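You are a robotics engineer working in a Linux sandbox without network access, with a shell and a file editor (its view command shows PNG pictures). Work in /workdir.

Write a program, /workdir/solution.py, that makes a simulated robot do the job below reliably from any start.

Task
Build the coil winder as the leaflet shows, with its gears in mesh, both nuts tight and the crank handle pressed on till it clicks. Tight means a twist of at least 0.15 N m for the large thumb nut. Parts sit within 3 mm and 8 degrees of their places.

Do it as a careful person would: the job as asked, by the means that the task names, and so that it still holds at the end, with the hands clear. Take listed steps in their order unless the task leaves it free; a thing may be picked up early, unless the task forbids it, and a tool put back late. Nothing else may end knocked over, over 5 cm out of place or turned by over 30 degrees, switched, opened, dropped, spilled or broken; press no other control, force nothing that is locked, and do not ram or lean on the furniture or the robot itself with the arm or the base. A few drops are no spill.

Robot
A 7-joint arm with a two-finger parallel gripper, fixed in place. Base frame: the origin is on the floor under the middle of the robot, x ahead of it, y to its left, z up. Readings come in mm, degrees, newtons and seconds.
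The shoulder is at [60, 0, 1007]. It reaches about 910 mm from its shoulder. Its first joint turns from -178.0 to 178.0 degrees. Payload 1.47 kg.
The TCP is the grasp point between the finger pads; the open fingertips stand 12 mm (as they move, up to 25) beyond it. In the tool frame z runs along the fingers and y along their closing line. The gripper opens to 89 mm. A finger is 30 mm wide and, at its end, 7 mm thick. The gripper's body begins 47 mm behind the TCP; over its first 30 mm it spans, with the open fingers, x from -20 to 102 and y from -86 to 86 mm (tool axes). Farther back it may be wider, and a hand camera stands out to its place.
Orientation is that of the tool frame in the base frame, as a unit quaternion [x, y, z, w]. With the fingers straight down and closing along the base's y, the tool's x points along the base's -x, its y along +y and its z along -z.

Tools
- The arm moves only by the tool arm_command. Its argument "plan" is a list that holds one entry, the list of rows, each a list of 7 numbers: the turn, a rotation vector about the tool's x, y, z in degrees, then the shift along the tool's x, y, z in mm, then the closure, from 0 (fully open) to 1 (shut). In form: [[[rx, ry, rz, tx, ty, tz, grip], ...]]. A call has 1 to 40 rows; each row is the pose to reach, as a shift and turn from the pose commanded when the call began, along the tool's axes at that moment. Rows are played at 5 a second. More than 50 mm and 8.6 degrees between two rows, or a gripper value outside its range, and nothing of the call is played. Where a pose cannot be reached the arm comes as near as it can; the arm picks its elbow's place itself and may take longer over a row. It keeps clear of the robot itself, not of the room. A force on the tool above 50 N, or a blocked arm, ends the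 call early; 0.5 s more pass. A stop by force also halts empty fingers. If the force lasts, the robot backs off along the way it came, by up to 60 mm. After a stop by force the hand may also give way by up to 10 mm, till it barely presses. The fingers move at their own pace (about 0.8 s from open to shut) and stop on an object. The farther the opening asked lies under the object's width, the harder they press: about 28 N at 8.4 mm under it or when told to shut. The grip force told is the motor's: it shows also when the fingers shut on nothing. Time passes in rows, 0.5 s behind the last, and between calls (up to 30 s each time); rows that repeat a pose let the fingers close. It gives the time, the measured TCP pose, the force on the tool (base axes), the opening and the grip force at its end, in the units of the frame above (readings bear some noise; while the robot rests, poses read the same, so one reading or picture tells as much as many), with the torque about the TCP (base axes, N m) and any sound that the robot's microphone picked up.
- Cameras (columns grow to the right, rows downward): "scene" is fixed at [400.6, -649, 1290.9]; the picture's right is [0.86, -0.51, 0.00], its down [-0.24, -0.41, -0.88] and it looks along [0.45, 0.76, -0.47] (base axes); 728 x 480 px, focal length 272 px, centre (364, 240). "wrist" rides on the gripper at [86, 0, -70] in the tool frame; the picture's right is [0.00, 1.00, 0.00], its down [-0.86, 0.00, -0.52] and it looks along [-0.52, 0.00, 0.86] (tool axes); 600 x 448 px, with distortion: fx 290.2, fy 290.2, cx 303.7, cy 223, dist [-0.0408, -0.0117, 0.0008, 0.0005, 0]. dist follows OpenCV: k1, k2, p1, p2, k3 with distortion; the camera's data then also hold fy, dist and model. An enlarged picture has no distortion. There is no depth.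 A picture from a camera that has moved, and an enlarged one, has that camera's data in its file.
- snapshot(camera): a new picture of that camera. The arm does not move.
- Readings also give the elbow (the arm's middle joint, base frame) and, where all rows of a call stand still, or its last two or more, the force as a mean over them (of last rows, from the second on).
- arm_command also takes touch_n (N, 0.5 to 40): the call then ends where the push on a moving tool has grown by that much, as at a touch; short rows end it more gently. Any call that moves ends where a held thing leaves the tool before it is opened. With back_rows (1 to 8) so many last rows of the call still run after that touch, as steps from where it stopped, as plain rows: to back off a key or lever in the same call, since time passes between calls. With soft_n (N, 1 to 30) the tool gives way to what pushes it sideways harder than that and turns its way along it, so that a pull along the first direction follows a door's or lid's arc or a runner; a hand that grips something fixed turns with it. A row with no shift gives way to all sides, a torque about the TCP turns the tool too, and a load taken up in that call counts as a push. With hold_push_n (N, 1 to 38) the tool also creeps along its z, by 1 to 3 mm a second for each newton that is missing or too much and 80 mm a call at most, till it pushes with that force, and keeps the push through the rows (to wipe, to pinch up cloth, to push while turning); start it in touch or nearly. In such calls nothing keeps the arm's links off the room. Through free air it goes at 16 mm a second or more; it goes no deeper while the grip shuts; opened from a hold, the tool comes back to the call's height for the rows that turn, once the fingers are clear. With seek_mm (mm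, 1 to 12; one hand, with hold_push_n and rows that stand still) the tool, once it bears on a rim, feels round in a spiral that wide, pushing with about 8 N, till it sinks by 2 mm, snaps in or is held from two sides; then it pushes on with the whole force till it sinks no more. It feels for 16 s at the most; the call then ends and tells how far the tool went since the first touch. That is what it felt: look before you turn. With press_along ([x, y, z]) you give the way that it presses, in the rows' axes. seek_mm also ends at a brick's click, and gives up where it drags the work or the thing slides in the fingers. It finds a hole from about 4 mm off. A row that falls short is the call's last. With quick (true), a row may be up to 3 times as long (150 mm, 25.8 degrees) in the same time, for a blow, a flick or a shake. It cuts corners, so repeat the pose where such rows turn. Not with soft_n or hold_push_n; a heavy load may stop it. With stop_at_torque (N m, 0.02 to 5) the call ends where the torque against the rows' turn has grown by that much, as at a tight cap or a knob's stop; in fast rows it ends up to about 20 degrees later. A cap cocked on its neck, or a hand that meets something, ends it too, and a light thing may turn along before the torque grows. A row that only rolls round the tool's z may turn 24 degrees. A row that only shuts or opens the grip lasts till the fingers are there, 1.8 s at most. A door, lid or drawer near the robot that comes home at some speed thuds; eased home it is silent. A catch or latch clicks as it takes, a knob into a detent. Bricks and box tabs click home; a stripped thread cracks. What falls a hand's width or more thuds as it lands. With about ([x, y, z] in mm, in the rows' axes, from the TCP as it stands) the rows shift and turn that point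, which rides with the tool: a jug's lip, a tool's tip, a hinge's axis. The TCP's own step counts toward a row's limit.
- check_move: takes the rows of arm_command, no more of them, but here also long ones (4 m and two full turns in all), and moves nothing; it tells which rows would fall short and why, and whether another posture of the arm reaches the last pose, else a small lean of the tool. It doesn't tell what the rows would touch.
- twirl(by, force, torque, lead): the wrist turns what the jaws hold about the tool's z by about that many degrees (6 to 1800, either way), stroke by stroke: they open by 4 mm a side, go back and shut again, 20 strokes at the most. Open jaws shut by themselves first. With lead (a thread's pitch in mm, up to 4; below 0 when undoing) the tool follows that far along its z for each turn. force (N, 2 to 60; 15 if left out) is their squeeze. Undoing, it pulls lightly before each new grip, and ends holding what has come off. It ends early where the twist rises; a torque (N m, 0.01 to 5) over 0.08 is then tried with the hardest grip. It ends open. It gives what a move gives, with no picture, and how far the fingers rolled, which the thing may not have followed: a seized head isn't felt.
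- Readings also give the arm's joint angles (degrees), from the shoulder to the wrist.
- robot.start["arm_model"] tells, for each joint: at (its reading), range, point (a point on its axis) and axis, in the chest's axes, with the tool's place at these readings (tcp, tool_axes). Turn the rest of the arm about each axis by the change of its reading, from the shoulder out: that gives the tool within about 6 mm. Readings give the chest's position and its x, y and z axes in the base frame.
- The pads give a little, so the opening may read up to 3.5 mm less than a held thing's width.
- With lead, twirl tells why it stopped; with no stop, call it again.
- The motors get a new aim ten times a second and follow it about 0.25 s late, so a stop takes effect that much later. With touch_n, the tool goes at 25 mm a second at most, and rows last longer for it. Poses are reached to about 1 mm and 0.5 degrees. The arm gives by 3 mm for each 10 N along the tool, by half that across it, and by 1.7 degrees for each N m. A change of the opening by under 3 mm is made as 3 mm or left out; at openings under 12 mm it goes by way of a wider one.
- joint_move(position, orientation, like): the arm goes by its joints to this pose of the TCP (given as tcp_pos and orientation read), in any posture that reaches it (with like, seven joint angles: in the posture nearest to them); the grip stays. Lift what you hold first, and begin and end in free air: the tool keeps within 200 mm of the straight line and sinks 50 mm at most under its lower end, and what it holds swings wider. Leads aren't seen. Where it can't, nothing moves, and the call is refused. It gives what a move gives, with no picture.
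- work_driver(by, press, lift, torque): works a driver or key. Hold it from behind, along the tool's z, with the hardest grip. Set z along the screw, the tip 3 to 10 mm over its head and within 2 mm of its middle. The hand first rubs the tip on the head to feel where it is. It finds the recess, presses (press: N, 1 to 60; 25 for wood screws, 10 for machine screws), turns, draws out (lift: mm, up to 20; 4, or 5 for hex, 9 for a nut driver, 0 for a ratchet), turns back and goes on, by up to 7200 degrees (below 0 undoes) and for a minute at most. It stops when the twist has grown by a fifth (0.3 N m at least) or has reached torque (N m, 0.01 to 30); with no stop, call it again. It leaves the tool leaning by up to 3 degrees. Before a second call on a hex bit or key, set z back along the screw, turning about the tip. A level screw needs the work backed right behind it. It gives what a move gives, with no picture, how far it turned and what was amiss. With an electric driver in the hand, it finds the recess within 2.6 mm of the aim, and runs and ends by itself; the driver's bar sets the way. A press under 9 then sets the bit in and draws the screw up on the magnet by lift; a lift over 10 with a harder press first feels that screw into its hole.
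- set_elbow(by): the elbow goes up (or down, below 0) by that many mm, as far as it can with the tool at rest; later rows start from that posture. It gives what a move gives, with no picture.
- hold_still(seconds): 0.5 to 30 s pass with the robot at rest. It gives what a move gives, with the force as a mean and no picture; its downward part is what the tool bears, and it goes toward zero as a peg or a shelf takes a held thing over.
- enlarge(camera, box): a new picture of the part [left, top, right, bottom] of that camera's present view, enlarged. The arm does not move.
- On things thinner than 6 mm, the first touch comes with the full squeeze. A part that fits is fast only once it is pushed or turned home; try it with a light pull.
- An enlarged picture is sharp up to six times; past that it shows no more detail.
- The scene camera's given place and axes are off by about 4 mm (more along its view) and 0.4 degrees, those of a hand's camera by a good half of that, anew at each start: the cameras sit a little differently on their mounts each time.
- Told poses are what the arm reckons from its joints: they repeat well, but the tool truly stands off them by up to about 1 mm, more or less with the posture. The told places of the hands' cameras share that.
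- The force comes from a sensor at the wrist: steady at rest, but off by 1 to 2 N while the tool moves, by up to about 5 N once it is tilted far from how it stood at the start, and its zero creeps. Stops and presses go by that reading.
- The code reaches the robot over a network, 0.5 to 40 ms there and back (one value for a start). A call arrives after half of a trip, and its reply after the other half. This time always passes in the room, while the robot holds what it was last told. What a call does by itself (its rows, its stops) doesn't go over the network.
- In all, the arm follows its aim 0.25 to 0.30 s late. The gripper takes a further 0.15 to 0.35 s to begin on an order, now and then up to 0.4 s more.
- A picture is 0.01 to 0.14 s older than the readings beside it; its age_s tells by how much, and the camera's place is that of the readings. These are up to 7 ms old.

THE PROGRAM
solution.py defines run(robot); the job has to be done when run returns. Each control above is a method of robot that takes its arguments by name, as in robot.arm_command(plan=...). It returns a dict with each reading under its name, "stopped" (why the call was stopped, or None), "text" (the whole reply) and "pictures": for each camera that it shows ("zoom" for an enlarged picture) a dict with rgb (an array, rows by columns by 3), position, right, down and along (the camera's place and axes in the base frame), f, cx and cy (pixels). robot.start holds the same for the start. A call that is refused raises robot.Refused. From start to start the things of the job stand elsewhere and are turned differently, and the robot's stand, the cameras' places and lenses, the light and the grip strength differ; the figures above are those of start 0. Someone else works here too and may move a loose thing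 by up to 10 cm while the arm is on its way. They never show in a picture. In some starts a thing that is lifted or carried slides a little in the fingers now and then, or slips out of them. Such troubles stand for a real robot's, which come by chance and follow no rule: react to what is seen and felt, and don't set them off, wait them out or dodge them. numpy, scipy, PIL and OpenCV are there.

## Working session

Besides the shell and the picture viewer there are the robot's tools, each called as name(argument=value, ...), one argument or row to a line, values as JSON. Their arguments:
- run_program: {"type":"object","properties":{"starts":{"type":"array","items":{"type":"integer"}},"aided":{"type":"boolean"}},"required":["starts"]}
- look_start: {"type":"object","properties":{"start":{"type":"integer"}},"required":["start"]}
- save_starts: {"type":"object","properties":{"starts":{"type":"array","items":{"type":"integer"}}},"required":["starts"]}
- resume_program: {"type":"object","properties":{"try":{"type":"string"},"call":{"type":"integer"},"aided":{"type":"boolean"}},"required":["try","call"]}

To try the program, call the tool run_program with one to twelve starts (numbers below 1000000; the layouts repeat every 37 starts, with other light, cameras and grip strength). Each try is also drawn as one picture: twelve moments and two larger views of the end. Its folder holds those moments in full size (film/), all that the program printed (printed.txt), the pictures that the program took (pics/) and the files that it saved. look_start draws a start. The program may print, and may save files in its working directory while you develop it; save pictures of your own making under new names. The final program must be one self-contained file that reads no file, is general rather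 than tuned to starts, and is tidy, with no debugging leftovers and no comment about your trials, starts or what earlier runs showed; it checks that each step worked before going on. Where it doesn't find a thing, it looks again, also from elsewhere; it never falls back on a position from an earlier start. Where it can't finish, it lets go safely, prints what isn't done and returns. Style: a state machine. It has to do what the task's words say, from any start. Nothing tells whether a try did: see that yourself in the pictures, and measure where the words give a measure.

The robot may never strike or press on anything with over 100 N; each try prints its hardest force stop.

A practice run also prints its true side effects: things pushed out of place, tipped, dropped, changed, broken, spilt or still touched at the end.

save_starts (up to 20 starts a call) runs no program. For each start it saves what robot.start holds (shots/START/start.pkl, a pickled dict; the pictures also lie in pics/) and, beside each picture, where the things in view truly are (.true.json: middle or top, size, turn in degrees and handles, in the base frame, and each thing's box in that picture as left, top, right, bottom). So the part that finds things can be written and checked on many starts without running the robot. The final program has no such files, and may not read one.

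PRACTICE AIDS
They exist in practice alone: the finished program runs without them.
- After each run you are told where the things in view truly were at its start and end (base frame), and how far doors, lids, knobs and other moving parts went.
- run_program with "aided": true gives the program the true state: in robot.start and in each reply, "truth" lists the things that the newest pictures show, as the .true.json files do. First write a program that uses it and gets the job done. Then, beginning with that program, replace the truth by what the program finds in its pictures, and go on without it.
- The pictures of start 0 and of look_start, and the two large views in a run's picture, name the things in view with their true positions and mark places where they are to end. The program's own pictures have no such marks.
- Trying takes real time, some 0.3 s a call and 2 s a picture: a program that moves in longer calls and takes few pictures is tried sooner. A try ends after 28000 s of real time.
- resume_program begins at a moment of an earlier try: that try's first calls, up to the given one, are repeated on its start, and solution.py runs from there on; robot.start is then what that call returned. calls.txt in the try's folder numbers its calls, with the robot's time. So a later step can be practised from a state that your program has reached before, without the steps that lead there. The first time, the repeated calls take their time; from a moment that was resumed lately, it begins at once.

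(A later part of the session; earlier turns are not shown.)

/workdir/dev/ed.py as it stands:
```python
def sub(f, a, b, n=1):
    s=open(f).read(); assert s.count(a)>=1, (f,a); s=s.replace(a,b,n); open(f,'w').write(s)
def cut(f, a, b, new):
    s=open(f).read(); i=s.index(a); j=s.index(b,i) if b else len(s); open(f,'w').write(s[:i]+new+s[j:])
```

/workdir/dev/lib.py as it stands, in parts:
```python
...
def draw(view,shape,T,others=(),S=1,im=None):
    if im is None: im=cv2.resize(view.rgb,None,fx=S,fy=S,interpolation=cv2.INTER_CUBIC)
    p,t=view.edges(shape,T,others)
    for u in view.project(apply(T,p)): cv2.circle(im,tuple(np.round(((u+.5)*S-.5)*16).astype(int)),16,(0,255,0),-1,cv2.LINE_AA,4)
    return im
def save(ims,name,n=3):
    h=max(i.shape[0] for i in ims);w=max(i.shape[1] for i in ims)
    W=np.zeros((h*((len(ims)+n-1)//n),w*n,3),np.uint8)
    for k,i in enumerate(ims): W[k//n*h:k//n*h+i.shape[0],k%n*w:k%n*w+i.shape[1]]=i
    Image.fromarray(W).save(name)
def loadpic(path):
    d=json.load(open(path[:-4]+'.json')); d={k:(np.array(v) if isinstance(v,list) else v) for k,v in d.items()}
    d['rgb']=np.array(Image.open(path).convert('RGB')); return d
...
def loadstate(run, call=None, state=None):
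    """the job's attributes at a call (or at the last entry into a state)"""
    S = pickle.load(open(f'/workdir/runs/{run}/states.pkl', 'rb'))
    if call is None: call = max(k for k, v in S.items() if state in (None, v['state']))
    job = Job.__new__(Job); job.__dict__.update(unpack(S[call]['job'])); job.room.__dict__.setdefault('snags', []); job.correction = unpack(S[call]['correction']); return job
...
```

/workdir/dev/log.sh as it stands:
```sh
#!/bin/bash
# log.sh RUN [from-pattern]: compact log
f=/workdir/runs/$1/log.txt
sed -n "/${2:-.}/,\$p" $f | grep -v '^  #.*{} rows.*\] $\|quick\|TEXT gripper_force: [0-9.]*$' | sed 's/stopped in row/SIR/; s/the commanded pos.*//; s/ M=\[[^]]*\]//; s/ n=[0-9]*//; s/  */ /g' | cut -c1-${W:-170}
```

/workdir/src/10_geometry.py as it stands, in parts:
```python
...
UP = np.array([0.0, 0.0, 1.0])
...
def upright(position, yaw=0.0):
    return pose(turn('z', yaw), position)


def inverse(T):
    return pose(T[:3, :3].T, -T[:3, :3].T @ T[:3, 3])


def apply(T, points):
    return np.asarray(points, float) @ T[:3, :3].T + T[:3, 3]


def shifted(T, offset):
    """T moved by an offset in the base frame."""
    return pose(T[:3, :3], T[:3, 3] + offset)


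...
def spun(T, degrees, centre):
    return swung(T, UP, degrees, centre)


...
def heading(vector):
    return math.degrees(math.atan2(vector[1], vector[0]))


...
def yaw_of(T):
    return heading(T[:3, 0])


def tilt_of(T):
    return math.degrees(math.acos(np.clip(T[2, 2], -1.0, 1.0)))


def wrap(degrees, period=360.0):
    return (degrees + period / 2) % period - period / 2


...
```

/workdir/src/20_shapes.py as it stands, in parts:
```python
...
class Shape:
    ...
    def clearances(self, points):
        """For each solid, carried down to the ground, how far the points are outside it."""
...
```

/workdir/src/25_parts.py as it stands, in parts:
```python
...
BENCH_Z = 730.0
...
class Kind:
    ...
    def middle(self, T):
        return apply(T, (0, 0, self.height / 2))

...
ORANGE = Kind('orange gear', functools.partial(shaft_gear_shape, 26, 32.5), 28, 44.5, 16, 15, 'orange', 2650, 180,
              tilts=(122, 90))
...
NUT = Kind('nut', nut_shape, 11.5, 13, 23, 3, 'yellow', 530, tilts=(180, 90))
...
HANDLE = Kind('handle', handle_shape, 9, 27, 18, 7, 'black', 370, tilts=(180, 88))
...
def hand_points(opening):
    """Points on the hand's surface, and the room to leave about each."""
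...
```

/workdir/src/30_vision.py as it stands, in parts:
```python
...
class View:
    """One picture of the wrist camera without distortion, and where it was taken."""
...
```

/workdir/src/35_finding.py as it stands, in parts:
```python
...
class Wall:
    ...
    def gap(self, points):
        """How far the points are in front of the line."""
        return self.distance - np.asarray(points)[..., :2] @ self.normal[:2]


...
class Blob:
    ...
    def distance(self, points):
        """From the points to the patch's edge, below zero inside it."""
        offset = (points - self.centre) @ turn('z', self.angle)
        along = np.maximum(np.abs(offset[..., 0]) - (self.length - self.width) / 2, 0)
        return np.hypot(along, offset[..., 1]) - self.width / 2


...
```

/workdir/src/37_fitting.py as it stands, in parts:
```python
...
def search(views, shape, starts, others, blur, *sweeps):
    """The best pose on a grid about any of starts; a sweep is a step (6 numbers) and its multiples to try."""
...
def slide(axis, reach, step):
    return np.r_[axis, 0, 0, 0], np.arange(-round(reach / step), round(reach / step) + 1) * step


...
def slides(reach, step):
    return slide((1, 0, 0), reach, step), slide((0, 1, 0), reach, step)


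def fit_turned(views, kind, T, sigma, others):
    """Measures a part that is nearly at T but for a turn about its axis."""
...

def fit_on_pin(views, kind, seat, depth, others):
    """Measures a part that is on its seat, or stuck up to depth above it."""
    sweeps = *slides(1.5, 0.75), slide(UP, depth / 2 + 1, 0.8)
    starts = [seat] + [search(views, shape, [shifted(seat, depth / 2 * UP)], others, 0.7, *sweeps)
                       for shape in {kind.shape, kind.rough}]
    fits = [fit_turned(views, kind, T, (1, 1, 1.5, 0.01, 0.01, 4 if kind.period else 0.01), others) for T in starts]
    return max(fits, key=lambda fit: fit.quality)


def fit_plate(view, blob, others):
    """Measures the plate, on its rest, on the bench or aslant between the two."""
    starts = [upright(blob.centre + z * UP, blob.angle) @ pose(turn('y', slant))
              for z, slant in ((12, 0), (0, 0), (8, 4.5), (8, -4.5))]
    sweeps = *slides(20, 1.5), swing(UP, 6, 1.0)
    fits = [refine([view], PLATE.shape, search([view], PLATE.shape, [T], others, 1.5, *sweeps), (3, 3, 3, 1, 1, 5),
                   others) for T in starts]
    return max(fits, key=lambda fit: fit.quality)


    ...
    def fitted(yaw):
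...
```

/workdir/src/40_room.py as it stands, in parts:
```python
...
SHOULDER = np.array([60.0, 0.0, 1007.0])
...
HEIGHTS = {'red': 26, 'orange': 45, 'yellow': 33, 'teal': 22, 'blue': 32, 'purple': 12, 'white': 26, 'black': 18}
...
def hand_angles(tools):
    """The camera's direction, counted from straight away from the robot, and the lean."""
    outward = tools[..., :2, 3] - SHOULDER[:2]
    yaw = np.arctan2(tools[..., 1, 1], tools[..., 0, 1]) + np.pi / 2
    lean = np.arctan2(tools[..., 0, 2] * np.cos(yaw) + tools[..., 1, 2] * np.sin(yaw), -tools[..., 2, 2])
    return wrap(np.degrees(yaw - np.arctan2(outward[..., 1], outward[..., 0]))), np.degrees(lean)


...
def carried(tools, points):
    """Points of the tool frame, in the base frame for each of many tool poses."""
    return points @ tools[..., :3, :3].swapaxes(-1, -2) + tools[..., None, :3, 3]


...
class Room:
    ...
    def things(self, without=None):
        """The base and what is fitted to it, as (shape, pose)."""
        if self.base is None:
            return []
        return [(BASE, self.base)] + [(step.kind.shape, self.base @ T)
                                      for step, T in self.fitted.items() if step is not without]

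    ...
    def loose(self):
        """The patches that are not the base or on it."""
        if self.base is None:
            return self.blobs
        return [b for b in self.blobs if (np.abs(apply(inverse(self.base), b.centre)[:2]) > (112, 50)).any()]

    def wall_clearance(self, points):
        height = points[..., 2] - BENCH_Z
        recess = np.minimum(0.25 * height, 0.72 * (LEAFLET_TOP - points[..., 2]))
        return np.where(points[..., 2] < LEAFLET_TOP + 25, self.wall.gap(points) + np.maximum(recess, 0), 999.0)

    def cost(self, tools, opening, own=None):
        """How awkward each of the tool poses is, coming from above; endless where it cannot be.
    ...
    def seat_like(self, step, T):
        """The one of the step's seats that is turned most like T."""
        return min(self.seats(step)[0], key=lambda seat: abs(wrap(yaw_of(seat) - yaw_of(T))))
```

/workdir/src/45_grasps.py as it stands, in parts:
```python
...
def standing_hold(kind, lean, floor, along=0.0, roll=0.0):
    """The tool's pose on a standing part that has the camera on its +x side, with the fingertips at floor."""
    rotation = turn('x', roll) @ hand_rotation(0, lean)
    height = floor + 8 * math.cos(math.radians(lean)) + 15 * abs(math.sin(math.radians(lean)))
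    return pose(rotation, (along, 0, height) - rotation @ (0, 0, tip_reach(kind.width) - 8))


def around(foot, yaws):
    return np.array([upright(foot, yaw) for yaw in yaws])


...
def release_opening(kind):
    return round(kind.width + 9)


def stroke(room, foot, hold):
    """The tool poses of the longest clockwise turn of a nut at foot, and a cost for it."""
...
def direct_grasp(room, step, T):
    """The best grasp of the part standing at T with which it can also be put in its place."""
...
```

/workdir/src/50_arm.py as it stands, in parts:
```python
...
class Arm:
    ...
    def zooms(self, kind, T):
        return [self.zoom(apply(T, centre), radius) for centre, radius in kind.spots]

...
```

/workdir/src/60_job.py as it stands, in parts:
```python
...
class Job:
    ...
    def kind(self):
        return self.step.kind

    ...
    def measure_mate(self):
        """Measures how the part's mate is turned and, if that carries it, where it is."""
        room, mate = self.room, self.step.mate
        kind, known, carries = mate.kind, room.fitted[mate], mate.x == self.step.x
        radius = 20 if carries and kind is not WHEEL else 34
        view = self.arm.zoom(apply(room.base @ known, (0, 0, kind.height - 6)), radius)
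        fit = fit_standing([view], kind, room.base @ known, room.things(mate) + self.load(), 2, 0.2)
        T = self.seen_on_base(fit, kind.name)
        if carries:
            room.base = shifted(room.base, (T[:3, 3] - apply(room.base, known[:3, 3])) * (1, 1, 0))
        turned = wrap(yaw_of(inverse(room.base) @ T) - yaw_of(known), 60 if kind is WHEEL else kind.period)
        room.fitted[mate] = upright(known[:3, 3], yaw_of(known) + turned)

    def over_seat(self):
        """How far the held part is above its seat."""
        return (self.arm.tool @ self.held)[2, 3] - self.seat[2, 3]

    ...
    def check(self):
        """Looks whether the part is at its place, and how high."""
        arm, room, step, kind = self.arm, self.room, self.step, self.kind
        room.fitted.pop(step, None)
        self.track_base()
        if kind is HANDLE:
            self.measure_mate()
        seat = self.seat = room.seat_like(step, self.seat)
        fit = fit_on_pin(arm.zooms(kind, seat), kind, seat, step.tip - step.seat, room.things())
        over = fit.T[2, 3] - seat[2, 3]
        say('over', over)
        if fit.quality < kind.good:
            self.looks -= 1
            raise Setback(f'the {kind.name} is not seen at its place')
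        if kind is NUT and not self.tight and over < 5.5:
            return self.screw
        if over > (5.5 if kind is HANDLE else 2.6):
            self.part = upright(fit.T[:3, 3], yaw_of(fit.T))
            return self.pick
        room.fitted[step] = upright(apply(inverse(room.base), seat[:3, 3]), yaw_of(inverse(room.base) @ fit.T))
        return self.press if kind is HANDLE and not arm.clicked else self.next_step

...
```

```bash
cd /workdir && for s in 0 9 13 19 4; do echo "--- $s"; W=150 dev/log.sh 026_start$s 'release the handle' | grep -v 'refined\|TEXT' | head -22; done
```

```text
--- 0
== call 489 t=828.8 release the handle on the wheel
== call 491 t=831.7 check the handle on the wheel
 fit200 fit_turned q=0.89 d=[ 0.42 0.23 0.15 -0. 0. 0.59] at=[543.78 378.08 775.71] yaw=-94.6 tilt=0.0
 fit201 fit_turned q=0.96 d=[ 0.07 0.15 1.41 -0. 0. 0. ] at=[545.46 398.17 788.97] yaw=5.0 tilt=0.0
 fit202 fit_turned q=0.96 d=[ 0.08 0.16 0.03 -0. 0. 0. ] at=[545.47 398.18 788.99] yaw=5.0 tilt=0.0
over 1.4056464483750233
== call 494 t=831.7 press the handle on the wheel
 #496 {'touch_n': 4} rows=21 t=839.0 p=[545.2, 398.6, 840.0] F=[0.0, -0.2, 1.2] w=0.0 q=[28, 39, 15, 84, -11, 58, -14] SIR 18: the force on the tool c
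 TRUTH red hand wheel [544.0, 378.0, 789.0] yaw 84.0 tilt 4
press [-0.5 1. 5.1] [0.81 0.39 0.97]
press [-0.2 1.3 8.4] [0.31 1.29 0.67]
press [-0.7 1.7 11.9] [0.71 1.39 0.37]
press [-0.3 3.4 15.2] [0.21 0.99 0.37]
press [-0.9 3. 20. ] [0.61 1.29 0.17]
press [-0.2 4.8 21.5] [ 0.41 1.79 -0.73]
== call 504 t=851.8 check the handle on the wheel
 fit205 fit_turned q=0.80 d=[-0.17 0.2 -0.03 0. -0. 1.42] at=[543.88 377.92 775.53] yaw=-61.6 tilt=0.0
 fit206 fit_turned q=0.10 d=[-0.58 0.48 -0.13 -0. -0. -0. ] at=[553.79 395.43 787.44] yaw=5.0 tilt=0.0
 fit207 fit_turned q=0.16 d=[-0.39 -0.1 0.13 0. -0. -0. ] at=[552.49 396.35 788.29] yaw=5.0 tilt=0.0
over 0.7293509845004564
SETBACK the handle is not seen at its place
== call 507 t=851.8 recover the handle on the wheel
--- 9
== call 751 t=1112.4 release the handle on the wheel
== call 753 t=1115.4 check the handle on the wheel
 fit206 fit_turned q=0.72 d=[ 0.12 -0.24 0.33 0. 0. 0.97] at=[479.98 353.6 775.71] yaw=115.9 tilt=0.0
 fit207 fit_turned q=0.10 d=[ 0.05 -0.36 -0.16 0. 0. -0. ] at=[471.29 371.23 787.23] yaw=-38.5 tilt=0.0
 fit208 fit_turned q=0.18 d=[-0.16 -0.04 -0.49 -0. 0. -0. ] at=[469.58 370.05 793.1 ] yaw=-38.5 tilt=0.0
over 5.714533343762014
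SETBACK the handle is not seen at its place
== call 756 t=1115.4 recover the handle on the wheel
 #759 hold_still {'seconds': 2} rows= t=1120.6 p=[466.4, 368.7, 865.4] F=[0.0, -0.7, 0.5] w=26.8 q=[52, 21, -11, 107, 5, 52, 78] 
== call 760 t=1120.6 inspect the handle on the wheel
== call 761 t=1129.4 check the handle on the wheel
 fit211 fit_turned q=0.85 d=[-0.26 0.13 -0.01 0. -0. 0.03] at=[479.83 353.68 775.38] yaw=-125.6 tilt=0.0
 fit212 fit_turned q=0.02 d=[-0.31 -0.18 -0.16 0. -0. -0. ] at=[471.25 371.71 787.22] yaw=-38.5 tilt=0.0
 fit213 fit_turned q=0.06 d=[-0.2 -0.15 0.13 0. -0. 0. ] at=[469.86 370.24 787.32] yaw=-38.5 tilt=0.0
over -0.06705978786908418
SETBACK the handle is not seen at its place
== call 764 t=1129.4 recover the handle on the wheel
 #767 hold_still {'seconds': 2} rows= t=1134.6 p=[470.9, 371.6, 864.2] F=[0.1, -0.6, 0.6] w=26.8 q=[29, 23, 14, 105, -7, 53, -83] 
== call 768 t=1134.6 inspect the handle on the wheel
== call 769 t=1143.3 check the handle on the wheel
 fit216 fit_turned q=0.74 d=[ 0.23 -0.26 0.34 0. 0. 1.33] at=[480.07 353.73 775.73] yaw=115.8 tilt=0.0
 fit217 fit_turned q=0.09 d=[ 0.45 0.07 -0.32 0. 0. -0. ] at=[471.83 371.82 787.06] yaw=-38.5 tilt=0.0
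--- 13
== call 594 t=981.0 release the handle on the wheel
== call 596 t=984.0 check the handle on the wheel
 fit199 fit_turned q=0.73 d=[ 0.25 0.35 0.18 -0. 0. -1.83] at=[634.37 233.03 775.49] yaw=-63.7 tilt=0.0
 fit200 fit_turned q=0.08 d=[-0.01 0.21 0.29 -0. -0. 0. ] at=[643.23 215.32 787.6 ] yaw=110.5 tilt=0.0
 fit201 fit_turned q=0.24 d=[ 0.17 1.27 1.55 -0. -0. 0. ] at=[641.91 216.38 799.06] yaw=110.5 tilt=0.0
over 11.752290345834012
SETBACK the handle is not seen at its place
== call 599 t=984.0 recover the handle on the wheel
 #602 hold_still {'seconds': 2} rows= t=989.3 p=[638.0, 213.2, 864.6] F=[-0.4, -0.4, -0.2] w=27.2 q=[10, 34, 13, 87, -8, 59, -56] 
== call 603 t=989.3 inspect the handle on the wheel
== call 604 t=993.2 check the handle on the wheel
 fit204 fit_turned q=0.71 d=[-0.31 0.34 0.08 -0. -0. 1.6 ] at=[634.26 232.76 775.39] yaw=-93.6 tilt=0.0
 fit205 fit_turned q=0.18 d=[ 0.45 0.46 0.19 -0. 0. 0. ] at=[633.44 213.26 787.51] yaw=110.4 tilt=0.0
 fit206 fit_turned q=0.19 d=[ 0.42 0.07 0.2 -0. -0. -0. ] at=[634.92 214.37 793.71] yaw=110.4 tilt=0.0
over 6.396525445770521
SETBACK the handle is not seen at its place
== call 607 t=993.2 recover the handle on the wheel
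 #610 hold_still {'seconds': 2} rows= t=998.5 p=[642.8, 215.4, 864.2] F=[-0.3, -0.4, 0.1] w=27.2 q=[2, 37, 24, 85, -16, 62, -110] 
== call 611 t=998.5 inspect the handle on the wheel
== call 612 t=1002.6 check the handle on the wheel
 fit209 fit_turned q=0.74 d=[-0.23 0.17 0.21 -0. 0. -0.22] at=[634.27 232.71 775.52] yaw=-63.9 tilt=0.0
 fit210 fit_turned q=0.09 d=[-0.23 -0.19 0.02 0. 0. 0. ] at=[642.84 214.56 787.33] yaw=110.4 tilt=0.0
--- 19
== call 574 t=919.6 release the handle on the wheel
== call 576 t=922.5 check the handle on the wheel
 fit188 fit_turned q=0.90 d=[-0.1 -0.13 0.05 -0. -0. -1.25] at=[621.09 298.12 775.49] yaw=-53.9 tilt=0.0
 fit189 fit_turned q=0.11 d=[-0.39 0.51 -0. -0. -0. -0. ] at=[608.91 314.79 787.44] yaw=57.5 tilt=0.0
 fit190 fit_turned q=0.13 d=[ 0.28 -0.15 -0.45 -0. -0. -0. ] at=[608.08 314.88 789.2 ] yaw=57.5 tilt=0.0
over 1.7542477542153847
SETBACK the handle is not seen at its place
== call 579 t=922.5 recover the handle on the wheel
 #582 hold_still {'seconds': 2} rows= t=927.6 p=[618.5, 318.6, 864.9] F=[0.0, 0.4, 0.0] w=27.2 q=[24, 40, 7, 78, -5, 63, -45] 
== call 583 t=927.6 inspect the handle on the wheel
== call 584 t=932.3 check the handle on the wheel
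 fit193 fit_turned q=0.65 d=[ 0.09 -0.27 0.16 -0. 0. -0.2 ] at=[621.11 298.34 775.6 ] yaw=138.0 tilt=0.0
 fit194 fit_turned q=0.09 d=[ 0.12 -0.13 -0.22 0. -0. 0. ] at=[606.38 311.6 787.22] yaw=57.6 tilt=0.0
 fit195 fit_turned q=0.14 d=[ 0.16 0.32 0.4 -0. -0. -0. ] at=[607.17 313.55 786.84] yaw=57.6 tilt=0.0
over -0.5986223707751606
SETBACK the handle is not seen at its place
== call 587 t=932.3 recover the handle on the wheel
 #590 hold_still {'seconds': 2} rows= t=937.5 p=[609.5, 314.4, 863.7] F=[0.1, 0.4, 0.0] w=27.2 q=[34, 38, -6, 81, 4, 61, 27] 
== call 591 t=937.5 inspect the handle on the wheel
== call 592 t=941.5 check the handle on the wheel
 fit198 fit_turned q=0.86 d=[-0.08 0.1 0.22 -0. -0. 0.19] at=[621.27 298.28 775.66] yaw=-101.9 tilt=0.0
 fit199 fit_turned q=0.18 d=[-0.22 -0.13 -0.54 -0. -0. -0. ] at=[606.15 311.5 786.91] yaw=57.5 tilt=0.0
--- 4
== call 550 t=891.2 release the handle on the wheel
== call 552 t=894.1 check the handle on the wheel
 fit213 fit_turned q=0.66 d=[ 0.17 0.03 0.03 -0. 0. 1.48] at=[500.45 244.8 775.57] yaw=-71.7 tilt=0.0
 fit214 fit_turned q=0.20 d=[-0.03 -0.06 1.12 -0. -0. 0. ] at=[520. 240.69 788.66] yaw=31.2 tilt=0.0
 fit215 fit_turned q=0.33 d=[ 0.32 -0.63 -0.33 0. 0. -0. ] at=[519.6 238.62 799.01] yaw=31.2 tilt=0.0
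over 11.472560362537251
SETBACK the handle is not seen at its place
== call 555 t=894.1 recover the handle on the wheel
 #558 hold_still {'seconds': 2} rows= t=899.3 p=[516.7, 232.8, 864.7] F=[-1.1, -0.4, 0.0] w=26.7 q=[19, 15, 8, 116, -3, 49, -42] 
== call 559 t=899.3 inspect the handle on the wheel
== call 560 t=902.8 check the handle on the wheel
 fit218 fit_turned q=0.68 d=[-0.21 -0.04 0.23 -0. -0. -0.15] at=[500.34 244.63 775.77] yaw=-68.9 tilt=0.0
 fit219 fit_turned q=0.08 d=[-0.08 0.15 -0.46 -0. -0. 0. ] at=[520.02 241.69 787.08] yaw=31.1 tilt=0.0
 fit220 fit_turned q=0.20 d=[ 0.4 0.06 -0.58 -0. -0. -0. ] at=[519. 240.84 797.16] yaw=31.1 tilt=0.0
over 9.615524491659016
SETBACK the handle is not seen at its place
== call 563 t=902.8 recover the handle on the wheel
 #566 hold_still {'seconds': 2} rows= t=907.9 p=[519.5, 240.4, 864.8] F=[-1.2, -0.7, -0.2] w=26.7 q=[14, 16, 15, 114, -6, 50, -88] 
== call 567 t=907.9 inspect the handle on the wheel
== call 568 t=911.5 check the handle on the wheel
 fit223 fit_turned q=0.76 d=[ 0.06 0.2 0.12 -0. 0. -0.65] at=[500.34 244.51 775.66] yaw=-132.6 tilt=0.0
 fit224 fit_turned q=0.24 d=[ 0.17 0.35 -0.17 -0. 0. -0. ] at=[520.03 240.5 787.37] yaw=31.1 tilt=0.0
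```

```bash
cd /workdir && python3 - <<'E'
exec(open('dev/ed.py').read())
f='src/37_fitting.py'
cut(f,'def fit_on_pin','def fit_plate','''def fit_on_pin(views, kind, seats, depth, others):
    """Measures a part that is on one of the seats, most likely the first, or stuck up to depth above it."""
    raised = [shifted(seat, depth / 2 * UP) for seat in seats]
    sweeps = *slides(1.5, 0.75), slide(UP, depth / 2 + 1, 0.8)
    starts = seats[:1] + [search(views, shape, raised, others, 0.7, *sweeps) for shape in {kind.shape, kind.rough}]
    fits = [fit_turned(views, kind, T, (1, 1, 1.5, 0.01, 0.01, 4 if kind.period else 0.01), others) for T in starts]
    return max(fits, key=lambda fit: fit.quality)


''')
f='src/60_job.py'
cut(f,"        turned = wrap(yaw_of(inverse(room.base) @ T)","\n    def over_seat","""        room.fitted[mate] = upright(known[:3, 3], yaw_of(inverse(room.base) @ T))
""")
cut(f,"        if kind is HANDLE:\n            self.measure_mate()","        over = fit.T","""        seat = room.seat_like(step, self.seat)
        axle = apply(room.base, (step.x, 0, 0))
        seats = [spun(seat, turned, axle) for turned in ((0, -6, 6, -12, 12, -18, 18) if kind is HANDLE else (0,))]
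        fit = fit_on_pin(arm.zooms(kind, seat), kind, seats, step.tip - step.seat, room.things())
""")
sub(f,"""        if kind is NUT and not self.tight and over < 5.5:
""","""        seat = self.seat = shifted(fit.T, -over * UP) if kind is HANDLE else seat
        if kind is NUT and not self.tight and over < 5.5:
""")
E
for s in 14 9; do echo "--- $s"; grep '^==\|SETBACK\|TRUTH\|^grasp' runs/026_start$s/log.txt | sed 's/np.float64//g; s/\(\.[0-9]\)[0-9]*/\1/g' | awk '/^==/{if($5!="locate"&&$5!="pick"&&$5!="set_down"&&$5!="survey")next} {print}' | cut -c1-110 > /tmp/l$s.txt; done; sed -n '/nut at/,$p' /tmp/l14.txt | head -50; sed -n '/handle/,$p' /tmp/l9.txt | head -40
```

```text
--- 14
--- 9
== call 219 t=311.5 locate the nut at the orange end
== call 222 t=316.3 pick the nut at the orange end
grasp 3.4 ((14.3), (20.0)) True 0.0
== call 230 t=327.5 set_down the nut at the orange end
== call 237 t=339.6 locate the nut at the orange end
== call 240 t=343.4 pick the nut at the orange end
grasp 0.0 ((6.2), (0.0)) True 0.0
== call 246 t=353.4 set_down the nut at the orange end
== call 253 t=364.7 locate the nut at the orange end
== call 256 t=367.9 pick the nut at the orange end
grasp 0.0 ((-3.1), (7.0e-31)) True 0.0
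== call 262 t=377.9 set_down the nut at the orange end
== call 269 t=388.7 locate the nut at the orange end
== call 272 t=391.9 pick the nut at the orange end
grasp 0.0 ((-3.1), (7.0e-31)) True 0.0
== call 278 t=402.5 set_down the nut at the orange end
== call 285 t=413.1 locate the nut at the orange end
== call 288 t=416.3 pick the nut at the orange end
grasp 0.0 ((-3.1), (7.0e-31)) True 0.0
== call 296 t=428.2 set_down the nut at the orange end
== call 303 t=439.0 locate the nut at the orange end
== call 306 t=442.2 pick the nut at the orange end
grasp 0.0 ((-3.2), (-3.5e-31)) True 0.0
== call 314 t=454.0 set_down the nut at the orange end
== call 321 t=464.9 locate the nut at the orange end
== call 324 t=468.1 pick the nut at the orange end
grasp 0.0 ((-3.1), (0.0)) True 8.6e-05
== call 332 t=480.1 set_down the nut at the orange end
== call 339 t=490.9 locate the nut at the orange end
== call 342 t=494.1 pick the nut at the orange end
grasp 0.0 ((-3.2), (0.0)) True 7.4e-05
== call 348 t=504.5 set_down the nut at the orange end
== call 355 t=515.2 locate the nut at the orange end
== call 358 t=518.4 pick the nut at the orange end
== call 684 t=983.7 locate the handle on the wheel
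== call 688 t=995.1 locate the handle on the wheel
== call 691 t=1006.0 locate the handle on the wheel
== call 694 t=1010.0 pick the handle on the wheel
grasp 18.7 ((22.4), (0.0)) True 87.9
== call 700 t=1021.7 set_down the handle on the wheel
== call 707 t=1035.0 locate the handle on the wheel
== call 709 t=1041.6 locate the handle on the wheel
== call 711 t=1048.9 locate the handle on the wheel
== call 713 t=1051.6 locate the handle on the wheel
== call 716 t=1054.2 pick the handle on the wheel
grasp 4.3 ((60.0), (65.0)) True 87.9
== call 725 t=1071.1 set_down the handle on the wheel
== call 732 t=1086.8 locate the handle on the wheel
== call 735 t=1089.4 pick the handle on the wheel
grasp 0.3 ((0.3), (-1.9e-31)) False 0.0
SETBACK the handle is not seen at its place
SETBACK the handle is not seen at its place
SETBACK the handle is not seen at its place
== call 776 t=1148.5 locate the handle on the wheel
== call 778 t=1152.1 locate the handle on the wheel
== call 780 t=1156.3 locate the handle on the wheel
== call 782 t=1161.5 locate the handle on the wheel
== call 782 t=1161.5 survey the handle on the wheel
== call 798 t=1192.7 locate the handle on the wheel
== call 798 t=1192.7 survey the handle on the wheel
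== call 814 t=1220.3 locate the handle on the wheel
== call 816 t=1225.3 locate the handle on the wheel
== call 816 t=1225.3 survey the handle on the wheel
== call 832 t=1254.1 locate the handle on the wheel
== call 836 t=1267.5 locate the handle on the wheel
```

```bash
cd /workdir && grep -n 'pick\|grasp\|SETB\|TRUTH' /tmp/l9.txt | cut -c1-90 | sed -n 1,50p | paste - - | cut -c1-170; grep -c '^  #' runs/026_start9/log.txt; grep '^== .* \(screw\|release\)' runs/026_start9/log.txt | tail -8; cat > /tmp/t.py <<'E'
exec(open('/workdir/dev/lib.py').read())
job=loadstate('026_start14',call=256); room=job.room
seats,_=room.seats(job.step); foot=seats[0,:3,3]
for lean in (0,4,8,12,16,20,25,30,-5,-10,-15):
    hold=standing_hold(NUT,lean,NUT.floor)
    tools,c=stroke(room,foot,hold); print(lean,len(tools),c, hand_angles(tools)[0][[0,-1]] if len(tools) else '')
g=direct_grasp(room,job.step,job.part); print(g.cost,hand_angles(g.tool))
print(room.wall.gap(foot), np.linalg.norm(foot[:2]-SHOULDER[:2]))
E
python3 /tmp/t.py
```

```text
3:== call 26 t=59.9 pick the orange gear on its pin	4:grasp 0.4 ((-49.4), (-2.6e-31)) False 0.0
6:== call 50 t=92.2 pick the riser on the yellow pin	7:grasp 0.4 ((-11.3), (0.0)) False 0.0
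9:== call 74 t=125.1 pick the teal gear on the middle pin	10:grasp 0.2 ((13.9), (3.5e-31)) False 2.7e-05
14:== call 104 t=168.4 pick the yellow gear on the riser	15:grasp 0.5 ((2.7), (-4.9)) False 0.0
17:== call 132 t=209.1 pick the pillar at the orange end	18:grasp 0.3 ((-17.4), (7.0e-31)) False 0.0
20:== call 153 t=239.3 pick the pillar at the yellow end	21:grasp 0.2 ((-23.0), (0.0)) False 1.9e-05
23:== call 175 t=276.2 pick the top plate	24:grasp 10.4 ((-64.2), (-15.0)) False 0.1
26:== call 205 t=314.5 pick the nut at the orange end	27:grasp 4.5 ((-11.9), (1.0e-30)) False 6.8e-05
29:== call 458 t=661.9 pick the nut at the yellow end	30:grasp 3.3 ((23.6), (7.0e-31)) False 0.0
32:== call 641 t=920.1 pick the wheel on the orange gear	33:grasp 0.6 ((80.2), (8.8e-32)) False 0.0
35:== call 664 t=957.9 pick the bobbin on the yellow gear	36:grasp 0.3 ((13.1), (0.0)) False 0.0
40:== call 694 t=1010.0 pick the handle on the wheel	41:grasp 18.7 ((22.4), (0.0)) True 87.9
47:== call 716 t=1054.2 pick the handle on the wheel	48:grasp 4.3 ((60.0), (65.0)) True 87.9
51:== call 735 t=1089.4 pick the handle on the wheel	52:grasp 0.3 ((0.3), (-1.9e-31)) False 0.0
53:SETBACK the handle is not seen at its place	54:SETBACK the handle is not seen at its place
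55:SETBACK the handle is not seen at its place	
642
== call 197 t=306.2 release the top plate
== call 220 t=336.9 screw the nut at the orange end
== call 451 t=650.3 release the nut at the orange end
== call 473 t=680.0 screw the nut at the yellow end
== call 634 t=913.6 release the nut at the yellow end
== call 657 t=949.1 release the wheel on the orange gear
== call 680 t=980.8 release the bobbin on the yellow gear
== call 751 t=1112.4 release the handle on the wheel
0 0 inf 
4 0 inf 
8 1 inf [37.61 37.61]
12 2 inf [52.72 45.19]
16 3 inf [60.31 45.25]
20 4 inf [67.91 45.32]
25 19 2.9879292015527197 [ 68.01 -68.01]
30 19 2.895508451507516 [ 68.1 -68.1]
-5 0 inf 
-10 1 inf [134.84 134.84]
-15 3 inf [134.76 119.71]Traceback (most recent call last):
  File "/tmp/t.py", line 7, in <module>
    g=direct_grasp(room,job.step,job.part); print(g.cost,hand_angles(g.tool))
                                                         ~~~~~~~~~~~^^^^^^^^
  File "/workdir/src/40_room.py", line 35, in hand_angles
    outward = tools[..., :2, 3] - SHOULDER[:2]
              ~~~~~^^^^^^^^^^^^
TypeError: 'NoneType' object is not subscriptable
```

```bash
cd /workdir && cat > /tmp/t.py <<'E'
exec(open('/workdir/dev/lib.py').read())
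job=loadstate('026_start9',call=220); room=job.room
foot=job.seat[:3,3]; hold=job.hold
print(room.wall.gap(foot), np.linalg.norm(foot[:2]-SHOULDER[:2]), hold)
yaws = heading(foot - SHOULDER) - heading(hold[:3, 1]) - 90 + np.arange(135, -136, -7.5)
tools = around(foot, yaws) @ hold
print(room.cost(tools, release_opening(NUT)))
local,pad=hand_points(release_opening(NUT)); points=carried(tools,local)
print((room.wall_clearance(points)-pad).min(1))
for shape,T in room.things():
    print(np.min([(c-pad).min(1) for c in shape.clearances(apply(inverse(T),points))],axis=0).round(1))
for b in room.loose():
    c=(np.maximum(b.distance(points), points[..., 2] - BENCH_Z - HEIGHTS[b.colour]) - pad).min(1)
    if c.min()<10: print(b.colour,b.centre,b.length,c.round())
E
python3 /tmp/t.py; W=150 dev/log.sh 026_start6 'call 2[0-9] .* pick' | grep -v 'refined\|TEXT' | head -70
```

```text
79.29649290215002 550.2823176067674 [[ 0.94  0.34  0.01 -0.26]
 [ 0.34 -0.94  0.02 -0.53]
 [ 0.01 -0.01 -1.   27.78]
 [ 0.    0.    0.    1.  ]]
[1.32 1.2  1.06 0.94 0.88 0.83 0.78 0.7  0.7  1.5   inf  inf  inf  inf  inf  inf  inf  inf  inf  inf  inf  inf  inf  inf  inf  inf  inf 1.29 0.63 0.65 0.73
 0.78 0.86 0.94 1.03 1.11 1.21]
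[ 20.41  20.83  22.12  24.27  22.6   21.63  21.52  22.29  23.9   16.67   7.72   0.38  -5.22  -8.98 -10.84 -10.77  -8.77  -4.87   0.86  -4.    -7.78  -9.66
  -9.63  -7.69  -3.86   1.79   9.16  18.13  28.54  27.85  27.08  27.08  27.86  29.4   27.03  25.28  24.34]
[13.2 13.2 13.2 13.2 13.2 13.2 13.2 13.2 13.2 13.2 13.2 13.2 13.2 13.2 13.2 13.2 13.2 13.2 13.2 13.2 13.2 13.2 13.2 13.2 13.2 13.2 13.2 13.2 13.2 13.2 13.2
 13.2 13.2 13.2 13.2 13.2 13.2]
[14.9 16.4 18.7 21.5 24.  24.7 25.4 25.1 24.3 23.9 21.5 18.6 16.3 14.7 14.1 14.6 16.  17.7 18.7 18.7 17.8 16.1 14.7 14.3 14.9 16.5 18.9 21.7 24.2 24.7 25.5
 25.9 25.1 24.3 21.9 19.  16.7]
[ 94.1  95.   96.4  98.3 100.7 103.4 105.7 105.7 103.3 100.6  98.2  96.2  94.8  93.8  93.5  93.7  94.6  95.9  97.6  97.7  96.1  94.7  93.9  93.7  94.1  90.8
  88.2  87.5  88.4  88.9  89.8  89.9  89.5  89.4  88.8  89.6  92.3]
[35.1 36.1 37.6 39.7 42.2 44.9 47.  47.  44.8 42.1 39.5 37.4 35.8 34.8 34.4 34.7 35.6 37.1 38.6 38.6 37.3 35.8 34.9 34.7 35.1 36.1 37.7 39.8 42.4 45.1 47.3
 47.4 45.3 42.6 40.1 38.  36.4]
[83.1 87.2 89.  90.9 93.3 96.1 98.5 98.5 96.1 93.3 90.8 88.8 86.1 81.8 78.6 76.7 76.3 77.5 79.3 79.4 77.9 77.  77.5 71.2 66.6 60.6 56.4 55.3 56.7 57.5 58.7
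 58.8 58.  57.7 56.6 57.9 62.3]
[11.5 11.5 11.5 11.5 11.5 11.5 11.5 11.5 11.5 11.5 11.5 11.5 11.5 11.5 11.5 11.5 11.5 11.5 11.5 11.5 11.5 11.5 11.5 11.5 11.5 11.5 11.5 11.5 11.5 11.5 11.5
 11.5 11.5 11.5 11.5 11.5 11.5]
[131.9 135.8 140.6 144.4 146.7 149.4 152.  152.  149.4 146.7 144.3 139.5 134.4 130.3 127.2 125.4 124.9 125.7 127.7 127.9 126.2 125.6 120.8 112.2 103.3  96.5
  92.2  90.9  92.6  96.5  98.8  99.   97.2  93.7  92.4  93.9  98.3]
[2.6 2.6 2.6 2.6 2.6 2.6 2.5 2.5 2.5 2.5 2.5 2.5 2.5 2.5 2.5 2.5 2.5 2.5 2.5 2.5 2.5 2.5 2.5 2.6 2.6 2.6 2.6 2.6 2.6 2.6 2.5 2.6 2.6 2.6 2.6 2.7 2.7]
== call 27 t=58.0 pick the orange gear on its pin
grasp 0.1 (np.float64(52.696943401886045), np.float64(0.0)) False 0.0008421316145715234
 #29 {'touch_n': 6} rows=13 t=62.8 p=[358.1, 450.5, 770.3] F=[-0.2, -0.2, 0.2] w=30.0 q=[29, 34, 29, 111, -24, 42, -37] 
 fit006 pick q=0.92 d=[ 0.15 0.08 -0.21 0. 0. -0.02] at=[358.18 450.63 729.84] yaw=89.2 tilt=0.0
 fit007 fit_held q=0.90 d=[ 0.18 0.05 -0.18 0.12 0. 0.05] at=[357.71 450.11 794.67] yaw=89.2 tilt=0.1
== call 33 t=66.3 aim the orange gear on its pin
 TRUTH orange crank gear [278.0, 288.0, 758.0] yaw -79.0 tilt 90
 #34 {} rows=10 t=68.4 p=[248.6, 343.8, 836.1] F=[-0.2, 0.3, -0.5] w=0.0 q=[23, -3, 39, 143, 2, 39, -33] SIR 9: the held thing left the tool; 
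SETBACK the arm stopped on its way: SIR 9: the held thing left the tool; 
== call 34 t=68.4 recover the orange gear on its pin
 TRUTH orange crank gear [346.0, 271.0, 747.0] yaw 93.0 tilt 123
 #37 hold_still {'seconds': 2} rows= t=73.3 p=[248.5, 343.8, 836.0] F=[-0.2, 0.1, 0.1] w=24.8 q=[23, -3, 39, 143, 2, 39, -33] 
== call 38 t=73.3 inspect the orange gear on its pin
== call 39 t=76.6 check the orange gear on its pin
 fit010 fit_turned q=0.12 d=[-0.56 -0.22 -0.34 -0. 0. 0.07] at=[247.61 414.67 742.67] yaw=-173.2 tilt=0.0
 fit011 fit_turned q=0.12 d=[-0.18 -0.14 -0. 0. -0. 0.77] at=[248.59 415.5 744.21] yaw=67.5 tilt=0.0
 fit012 fit_turned q=0.11 d=[ 0.19 -0.19 -0.16 0. 0. 0.19] at=[248.2 414.71 742.45] yaw=71.5 tilt=0.0
over -0.3362698798907786
SETBACK the orange gear is not seen at its place
== call 41 t=76.6 recover the orange gear on its pin
 #44 hold_still {'seconds': 2} rows= t=81.6 p=[249.0, 414.2, 828.0] F=[-0.3, 0.1, 0.0] w=24.8 q=[29, 12, 36, 130, -11, 41, 24] 
== call 45 t=81.6 locate the orange gear on its pin
 fit013 fit_turned q=0.15 d=[ 0.02 0.02 0.19 0. 0. -0.95] at=[366.99 266.28 730.19] yaw=89.0 tilt=0.0
== call 48 t=85.0 locate the orange gear on its pin
 fit014 fit_turned q=0.13 d=[-0.04 -0.12 0.03 0. -0. -0.39] at=[340.33 272.86 730.03] yaw=127.1 tilt=0.0
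== call 51 t=87.0 pick the orange gear on its pin
grasp 10.2 (np.float64(54.36462011538302), np.float64(65.0)) True 122.0
 #53 {'touch_n': 6} rows=14 t=96.7 p=[359.3, 266.5, 757.4] F=[-0.6, 0.2, 0.9] w=70.0 q=[20, 25, -6, 144, 94, 66, -168] 
SETBACK the fingers did not close on the orange gear
== call 56 t=100.7 recover the orange gear on its pin
 TRUTH orange crank gear [349.0, 270.0, 747.0] yaw 99.0 tilt 122
 #59 hold_still {'seconds': 2} rows= t=106.7 p=[359.5, 265.7, 819.0] F=[-0.6, 0.3, 0.6] w=64.8 q=[20, 12, -7, 148, 89, 66, -158] 
== call 60 t=106.7 locate the orange gear on its pin
 fit015 fit_turned q=0.13 d=[ 0.25 0. 0.11 0. -0. 0.37] at=[347. 269.9 730.11] yaw=103.9 tilt=0.0
== call 63 t=112.8 pick the orange gear on its pin
SETBACK there is no way to take the orange gear
== call 63 t=112.8 recover the orange gear on its pin
 #66 hold_still {'seconds': 2} rows= t=117.8 p=[355.3, 272.7, 835.1] F=[-0.2, -0.1, 0.1] w=30.0 q=[18, 0, 24, 142, 0, 39, 3] 
== call 67 t=117.8 locate the orange gear on its pin
== call 69 t=124.2 locate the orange gear on its pin
== call 69 t=124.2 survey the orange gear on its pin
== call 85 t=153.8 locate the orange gear on its pin
 fit016 fit_turned q=0.15 d=[ 0.09 0.62 0.07 -0. 0. 0.11] at=[346.55 270.51 730.07] yaw=43.6 tilt=0.0
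== call 88 t=161.3 pick the orange gear on its pin
grasp 9.7 (np.float64(54.5786677445945), np.float64(65.0)) True 122.0
 #90 {'touch_n': 6} rows=13 t=170.8 p=[362.3, 266.4, 757.3] F=[-0.6, 0.1, 0.7] w=70.0 q=[12, 25, 2, 144, 92, 63, -168] 
SETBACK the fingers did not close on the orange gear
== call 91 t=172.9 recover the orange gear on its pin
 #94 hold_still {'seconds': 2} rows= t=178.7 p=[362.2, 266.0, 818.9] F=[-0.6, 0.2, 0.5] w=65.6 q=[12, 12, 2, 148, 88, 64, -158] 
== call 95 t=178.7 locate the orange gear on its pin
 fit017 fit_turned q=0.12 d=[-0.03 -0.02 -0.03 0. -0. 0.12] at=[354.55 286.23 729.97] yaw=115.6 tilt=0.0
== call 98 t=184.6 pick the orange gear on its pin
grasp 11.8 (np.float64(54.51586750711411), np.float64(65.0)) True 122.0
 #100 {'touch_n': 6} rows=14 t=194.4 p=[363.2, 268.2, 757.1] F=[-0.6, 0.0, 0.7] w=69.6 q=[13, 25, 1, 143, 92, 64, -168] 
SETBACK the fingers did not close on the orange gear
== call 103 t=198.4 recover the orange gear on its pin
 #106 hold_still {'seconds': 2} rows= t=204.2 p=[363.0, 268.0, 818.9] F=[-0.7, 0.2, 0.5] w=64.8 q=[13, 12, 1, 148, 88, 64, -158] 
== call 107 t=204.2 locate the orange gear on its pin
 fit018 fit_turned q=0.14 d=[ 0.11 0.02 -0.29 -0. -0. 0.19] at=[351.37 270.58 729.71] yaw=63.2 tilt=0.0
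== call 110 t=209.7 pick the orange gear on its pin
SETBACK there is no way to take the orange gear
== call 110 t=209.7 recover the orange gear on its pin
 #113 hold_still {'seconds': 2} rows= t=214.7 p=[357.2, 274.4, 834.7] F=[-0.2, 0.1, -0.2] w=29.6 q=[15, 0, 28, 141, 0, 38, -7] 
== call 114 t=214.7 locate the orange gear on its pin
== call 116 t=221.1 locate the orange gear on its pin
== call 116 t=221.1 survey the orange gear on its pin
== call 132 t=250.4 locate the orange gear on its pin
 fit019 fit_turned q=0.14 d=[ 0.21 0.24 0.05 0. -0. -0.5 ] at=[351.61 270.38 730.05] yaw=106.0 tilt=0.0
== call 135 t=256.8 pick the orange gear on its pin
grasp 12.8 (np.float64(48.56962243280864), np.float64(65.0)) True 122.0
```

```bash
cd /workdir && grep -n '#5[2-6] \|#9[01] \|#10[0-3] \|#13[6-9] \|#14[01] ' runs/026_start6/log.txt | cut -c1-200; grep TRUTH runs/026_start6/log.txt; ls runs/026_start6/pics | grep png | sed -n 20,40p | tr '\n' ' '; cat > /tmp/t.py <<'E'
exec(open('/workdir/dev/lib.py').read())
for c in (51,63,88,98,135):
    job=loadstate('026_start6',call=c); T=job.part; print(c, ORANGE.middle(T), heading(T[:3,2]), tilt_of(T))
E
python3 /tmp/t.py
```

```text
70:  #52  {} rows=23 t=93.4 p=[359.1, 265.4, 822.5] F=[-0.5, 0.2, 0.6] M=[-0.11, -0.03, -0.07] w=70.0 q=[21, 11, -7, 149, 88, 65, -158] 
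71:  #53  {'touch_n': 6} rows=14 t=96.7 p=[359.3, 266.5, 757.4] F=[-0.6, 0.2, 0.9] M=[-0.16, -0.03, -0.08] w=70.0 q=[20, 25, -6, 144, 94, 66, -168] 
72:  #54  {} rows=2 t=97.6 p=[358.6, 266.3, 757.2] F=[-0.5, 0.2, 0.8] M=[-0.15, -0.04, -0.06] w=70.0 q=[20, 25, -6, 144, 94, 67, -168] 
73:  #55  {} rows=2 t=98.6 p=[358.7, 266.4, 757.2] F=[-0.5, 0.2, 0.6] M=[-0.12, -0.02, -0.07] w=70.0 q=[20, 25, -6, 144, 94, 67, -168] 
74:  #56  {} rows=2 t=100.7 p=[359.4, 266.3, 758.5] F=[-1.0, 0.1, 3.8] M=[-0.09, -0.01, -0.08] w=48.0 q=[20, 25, -6, 144, 93, 67, -168] 
112:  #90  {'touch_n': 6} rows=13 t=170.8 p=[362.3, 266.4, 757.3] F=[-0.6, 0.1, 0.7] M=[-0.12, -0.05, -0.08] w=70.0 q=[12, 25, 2, 144, 92, 63, -168] 
113:  #91  {} rows=2 t=172.9 p=[362.3, 266.4, 757.7] F=[-0.4, 0.2, 0.8] M=[-0.13, -0.02, -0.06] w=48.8 q=[12, 25, 2, 144, 92, 63, -168] 
126:  #100  {'touch_n': 6} rows=14 t=194.4 p=[363.2, 268.2, 757.1] F=[-0.6, 0.0, 0.7] M=[-0.12, -0.04, -0.09] w=69.6 q=[13, 25, 1, 143, 92, 64, -168] 
127:  #101  {} rows=2 t=195.3 p=[363.1, 268.2, 757.2] F=[-0.6, 0.1, 0.7] M=[-0.13, -0.04, -0.08] w=69.6 q=[13, 25, 1, 143, 92, 64, -168] 
128:  #102  {} rows=2 t=196.3 p=[363.1, 268.2, 757.2] F=[-0.7, 0.0, 0.8] M=[-0.12, -0.04, -0.09] w=69.6 q=[13, 25, 1, 143, 92, 64, -168] 
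129:  #103  {} rows=2 t=198.4 p=[362.9, 268.1, 757.3] F=[-0.4, 0.2, 0.6] M=[-0.1, -0.02, -0.06] w=48.8 q=[13, 25, 1, 143, 92, 64, -168] 
165:  #136  {} rows=24 t=263.4 p=[363.7, 268.2, 822.9] F=[-0.5, 0.2, 0.5] M=[-0.11, -0.03, -0.07] w=70.4 q=[12, 9, 4, 151, 95, 61, -158] 
166:  #137  {'touch_n': 6} rows=14 t=266.7 p=[363.7, 268.3, 757.4] F=[-0.3, -0.1, 0.4] M=[-0.08, -0.02, -0.06] w=70.4 q=[8, 24, 7, 146, 99, 61, -170] 
167:  #138  {} rows=2 t=267.7 p=[363.7, 268.4, 757.2] F=[-0.4, 0.1, 0.7] M=[-0.12, -0.02, -0.06] w=70.4 q=[8, 24, 7, 146, 99, 60, -170] 
168:  #139  {} rows=2 t=268.6 p=[363.2, 268.2, 757.9] F=[-0.5, 0.1, 0.5] M=[-0.09, -0.02, -0.06] w=70.4 q=[8, 24, 7, 146, 99, 60, -170] 
169:  #140  {} rows=2 t=270.9 p=[363.3, 268.3, 758.0] F=[-0.5, 0.3, 0.7] M=[-0.12, -0.02, -0.06] w=48.0 q=[8, 24, 7, 146, 99, 60, -170] 
172:  #141  {} rows=2 t=272.6 p=[363.3, 268.3, 758.0] F=[-0.5, 0.2, 0.6] M=[-0.1, -0.02, -0.05] w=64.8 q=[8, 24, 7, 146, 99, 60, -170] 
  TRUTH orange crank gear [278.0, 288.0, 758.0] yaw -79.0 tilt 90
  TRUTH orange crank gear [346.0, 271.0, 747.0] yaw 93.0 tilt 123
  TRUTH orange crank gear [349.0, 270.0, 747.0] yaw 99.0 tilt 122
056_wrist.png 059_wrist.png 060_zoom.png 062_wrist.png 063_zoom.png 075_wrist.png 078_wrist.png 079_zoom.png 083_wrist.png 086_wrist.png 091_wrist.png 093_wrist.png 096_wrist.png 098_wrist.png 100_wrist.png 103_wrist.png 105_wrist.png 108_wrist.png 109_zoom.png 117_wrist.png 120_wrist.png 51 [358.89 266.31 747.25] -84.00000000000003 122.0
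63 [357.96 266.63 747.25] -102.00000000000003 122.0
88 [361.79 266.87 747.25] -84.00000000000003 122.0
98 [363.02 268.55 747.25] -84.00000000000003 122.0
135 [363.49 268.4  747.25] -90.00000000000001 122.0
```

```bash
cd /workdir && cat > /tmp/t.py <<'E'
exec(open('/workdir/dev/lib.py').read())
ims=[]
for c,p in ((51,'062'),(88,'108')):
    job=loadstate('026_start6',call=c); T=job.part
    fs=sorted(glob.glob('/workdir/runs/026_start6/pics/*_wrist.png'))
    v=View(loadpic(f'/workdir/runs/026_start6/pics/{p}_wrist.png'),job.correction,30)
    print(v.tool[:3,3])
    ims.append(draw(v,ORANGE.rough,T,S=2))
save(ims,'/tmp/a.png',2)
E
python3 /tmp/t.py; grep -n '^ *\(4[5-9]\|5[0-2]\)\b' runs/026_start6/calls.txt | cut -c1-150
```

```text
[349.73 270.05 835.11]
[356.04 273.19 834.86]
45:45 81.6 s snapshot
46:46 85.0 s arm_command
47:47 85.1 s snapshot
48:48 85.1 s enlarge
49:49 87.0 s arm_command
50:50 87.0 s snapshot
51:51 87.1 s enlarge
52:52 93.4 s arm_command
```

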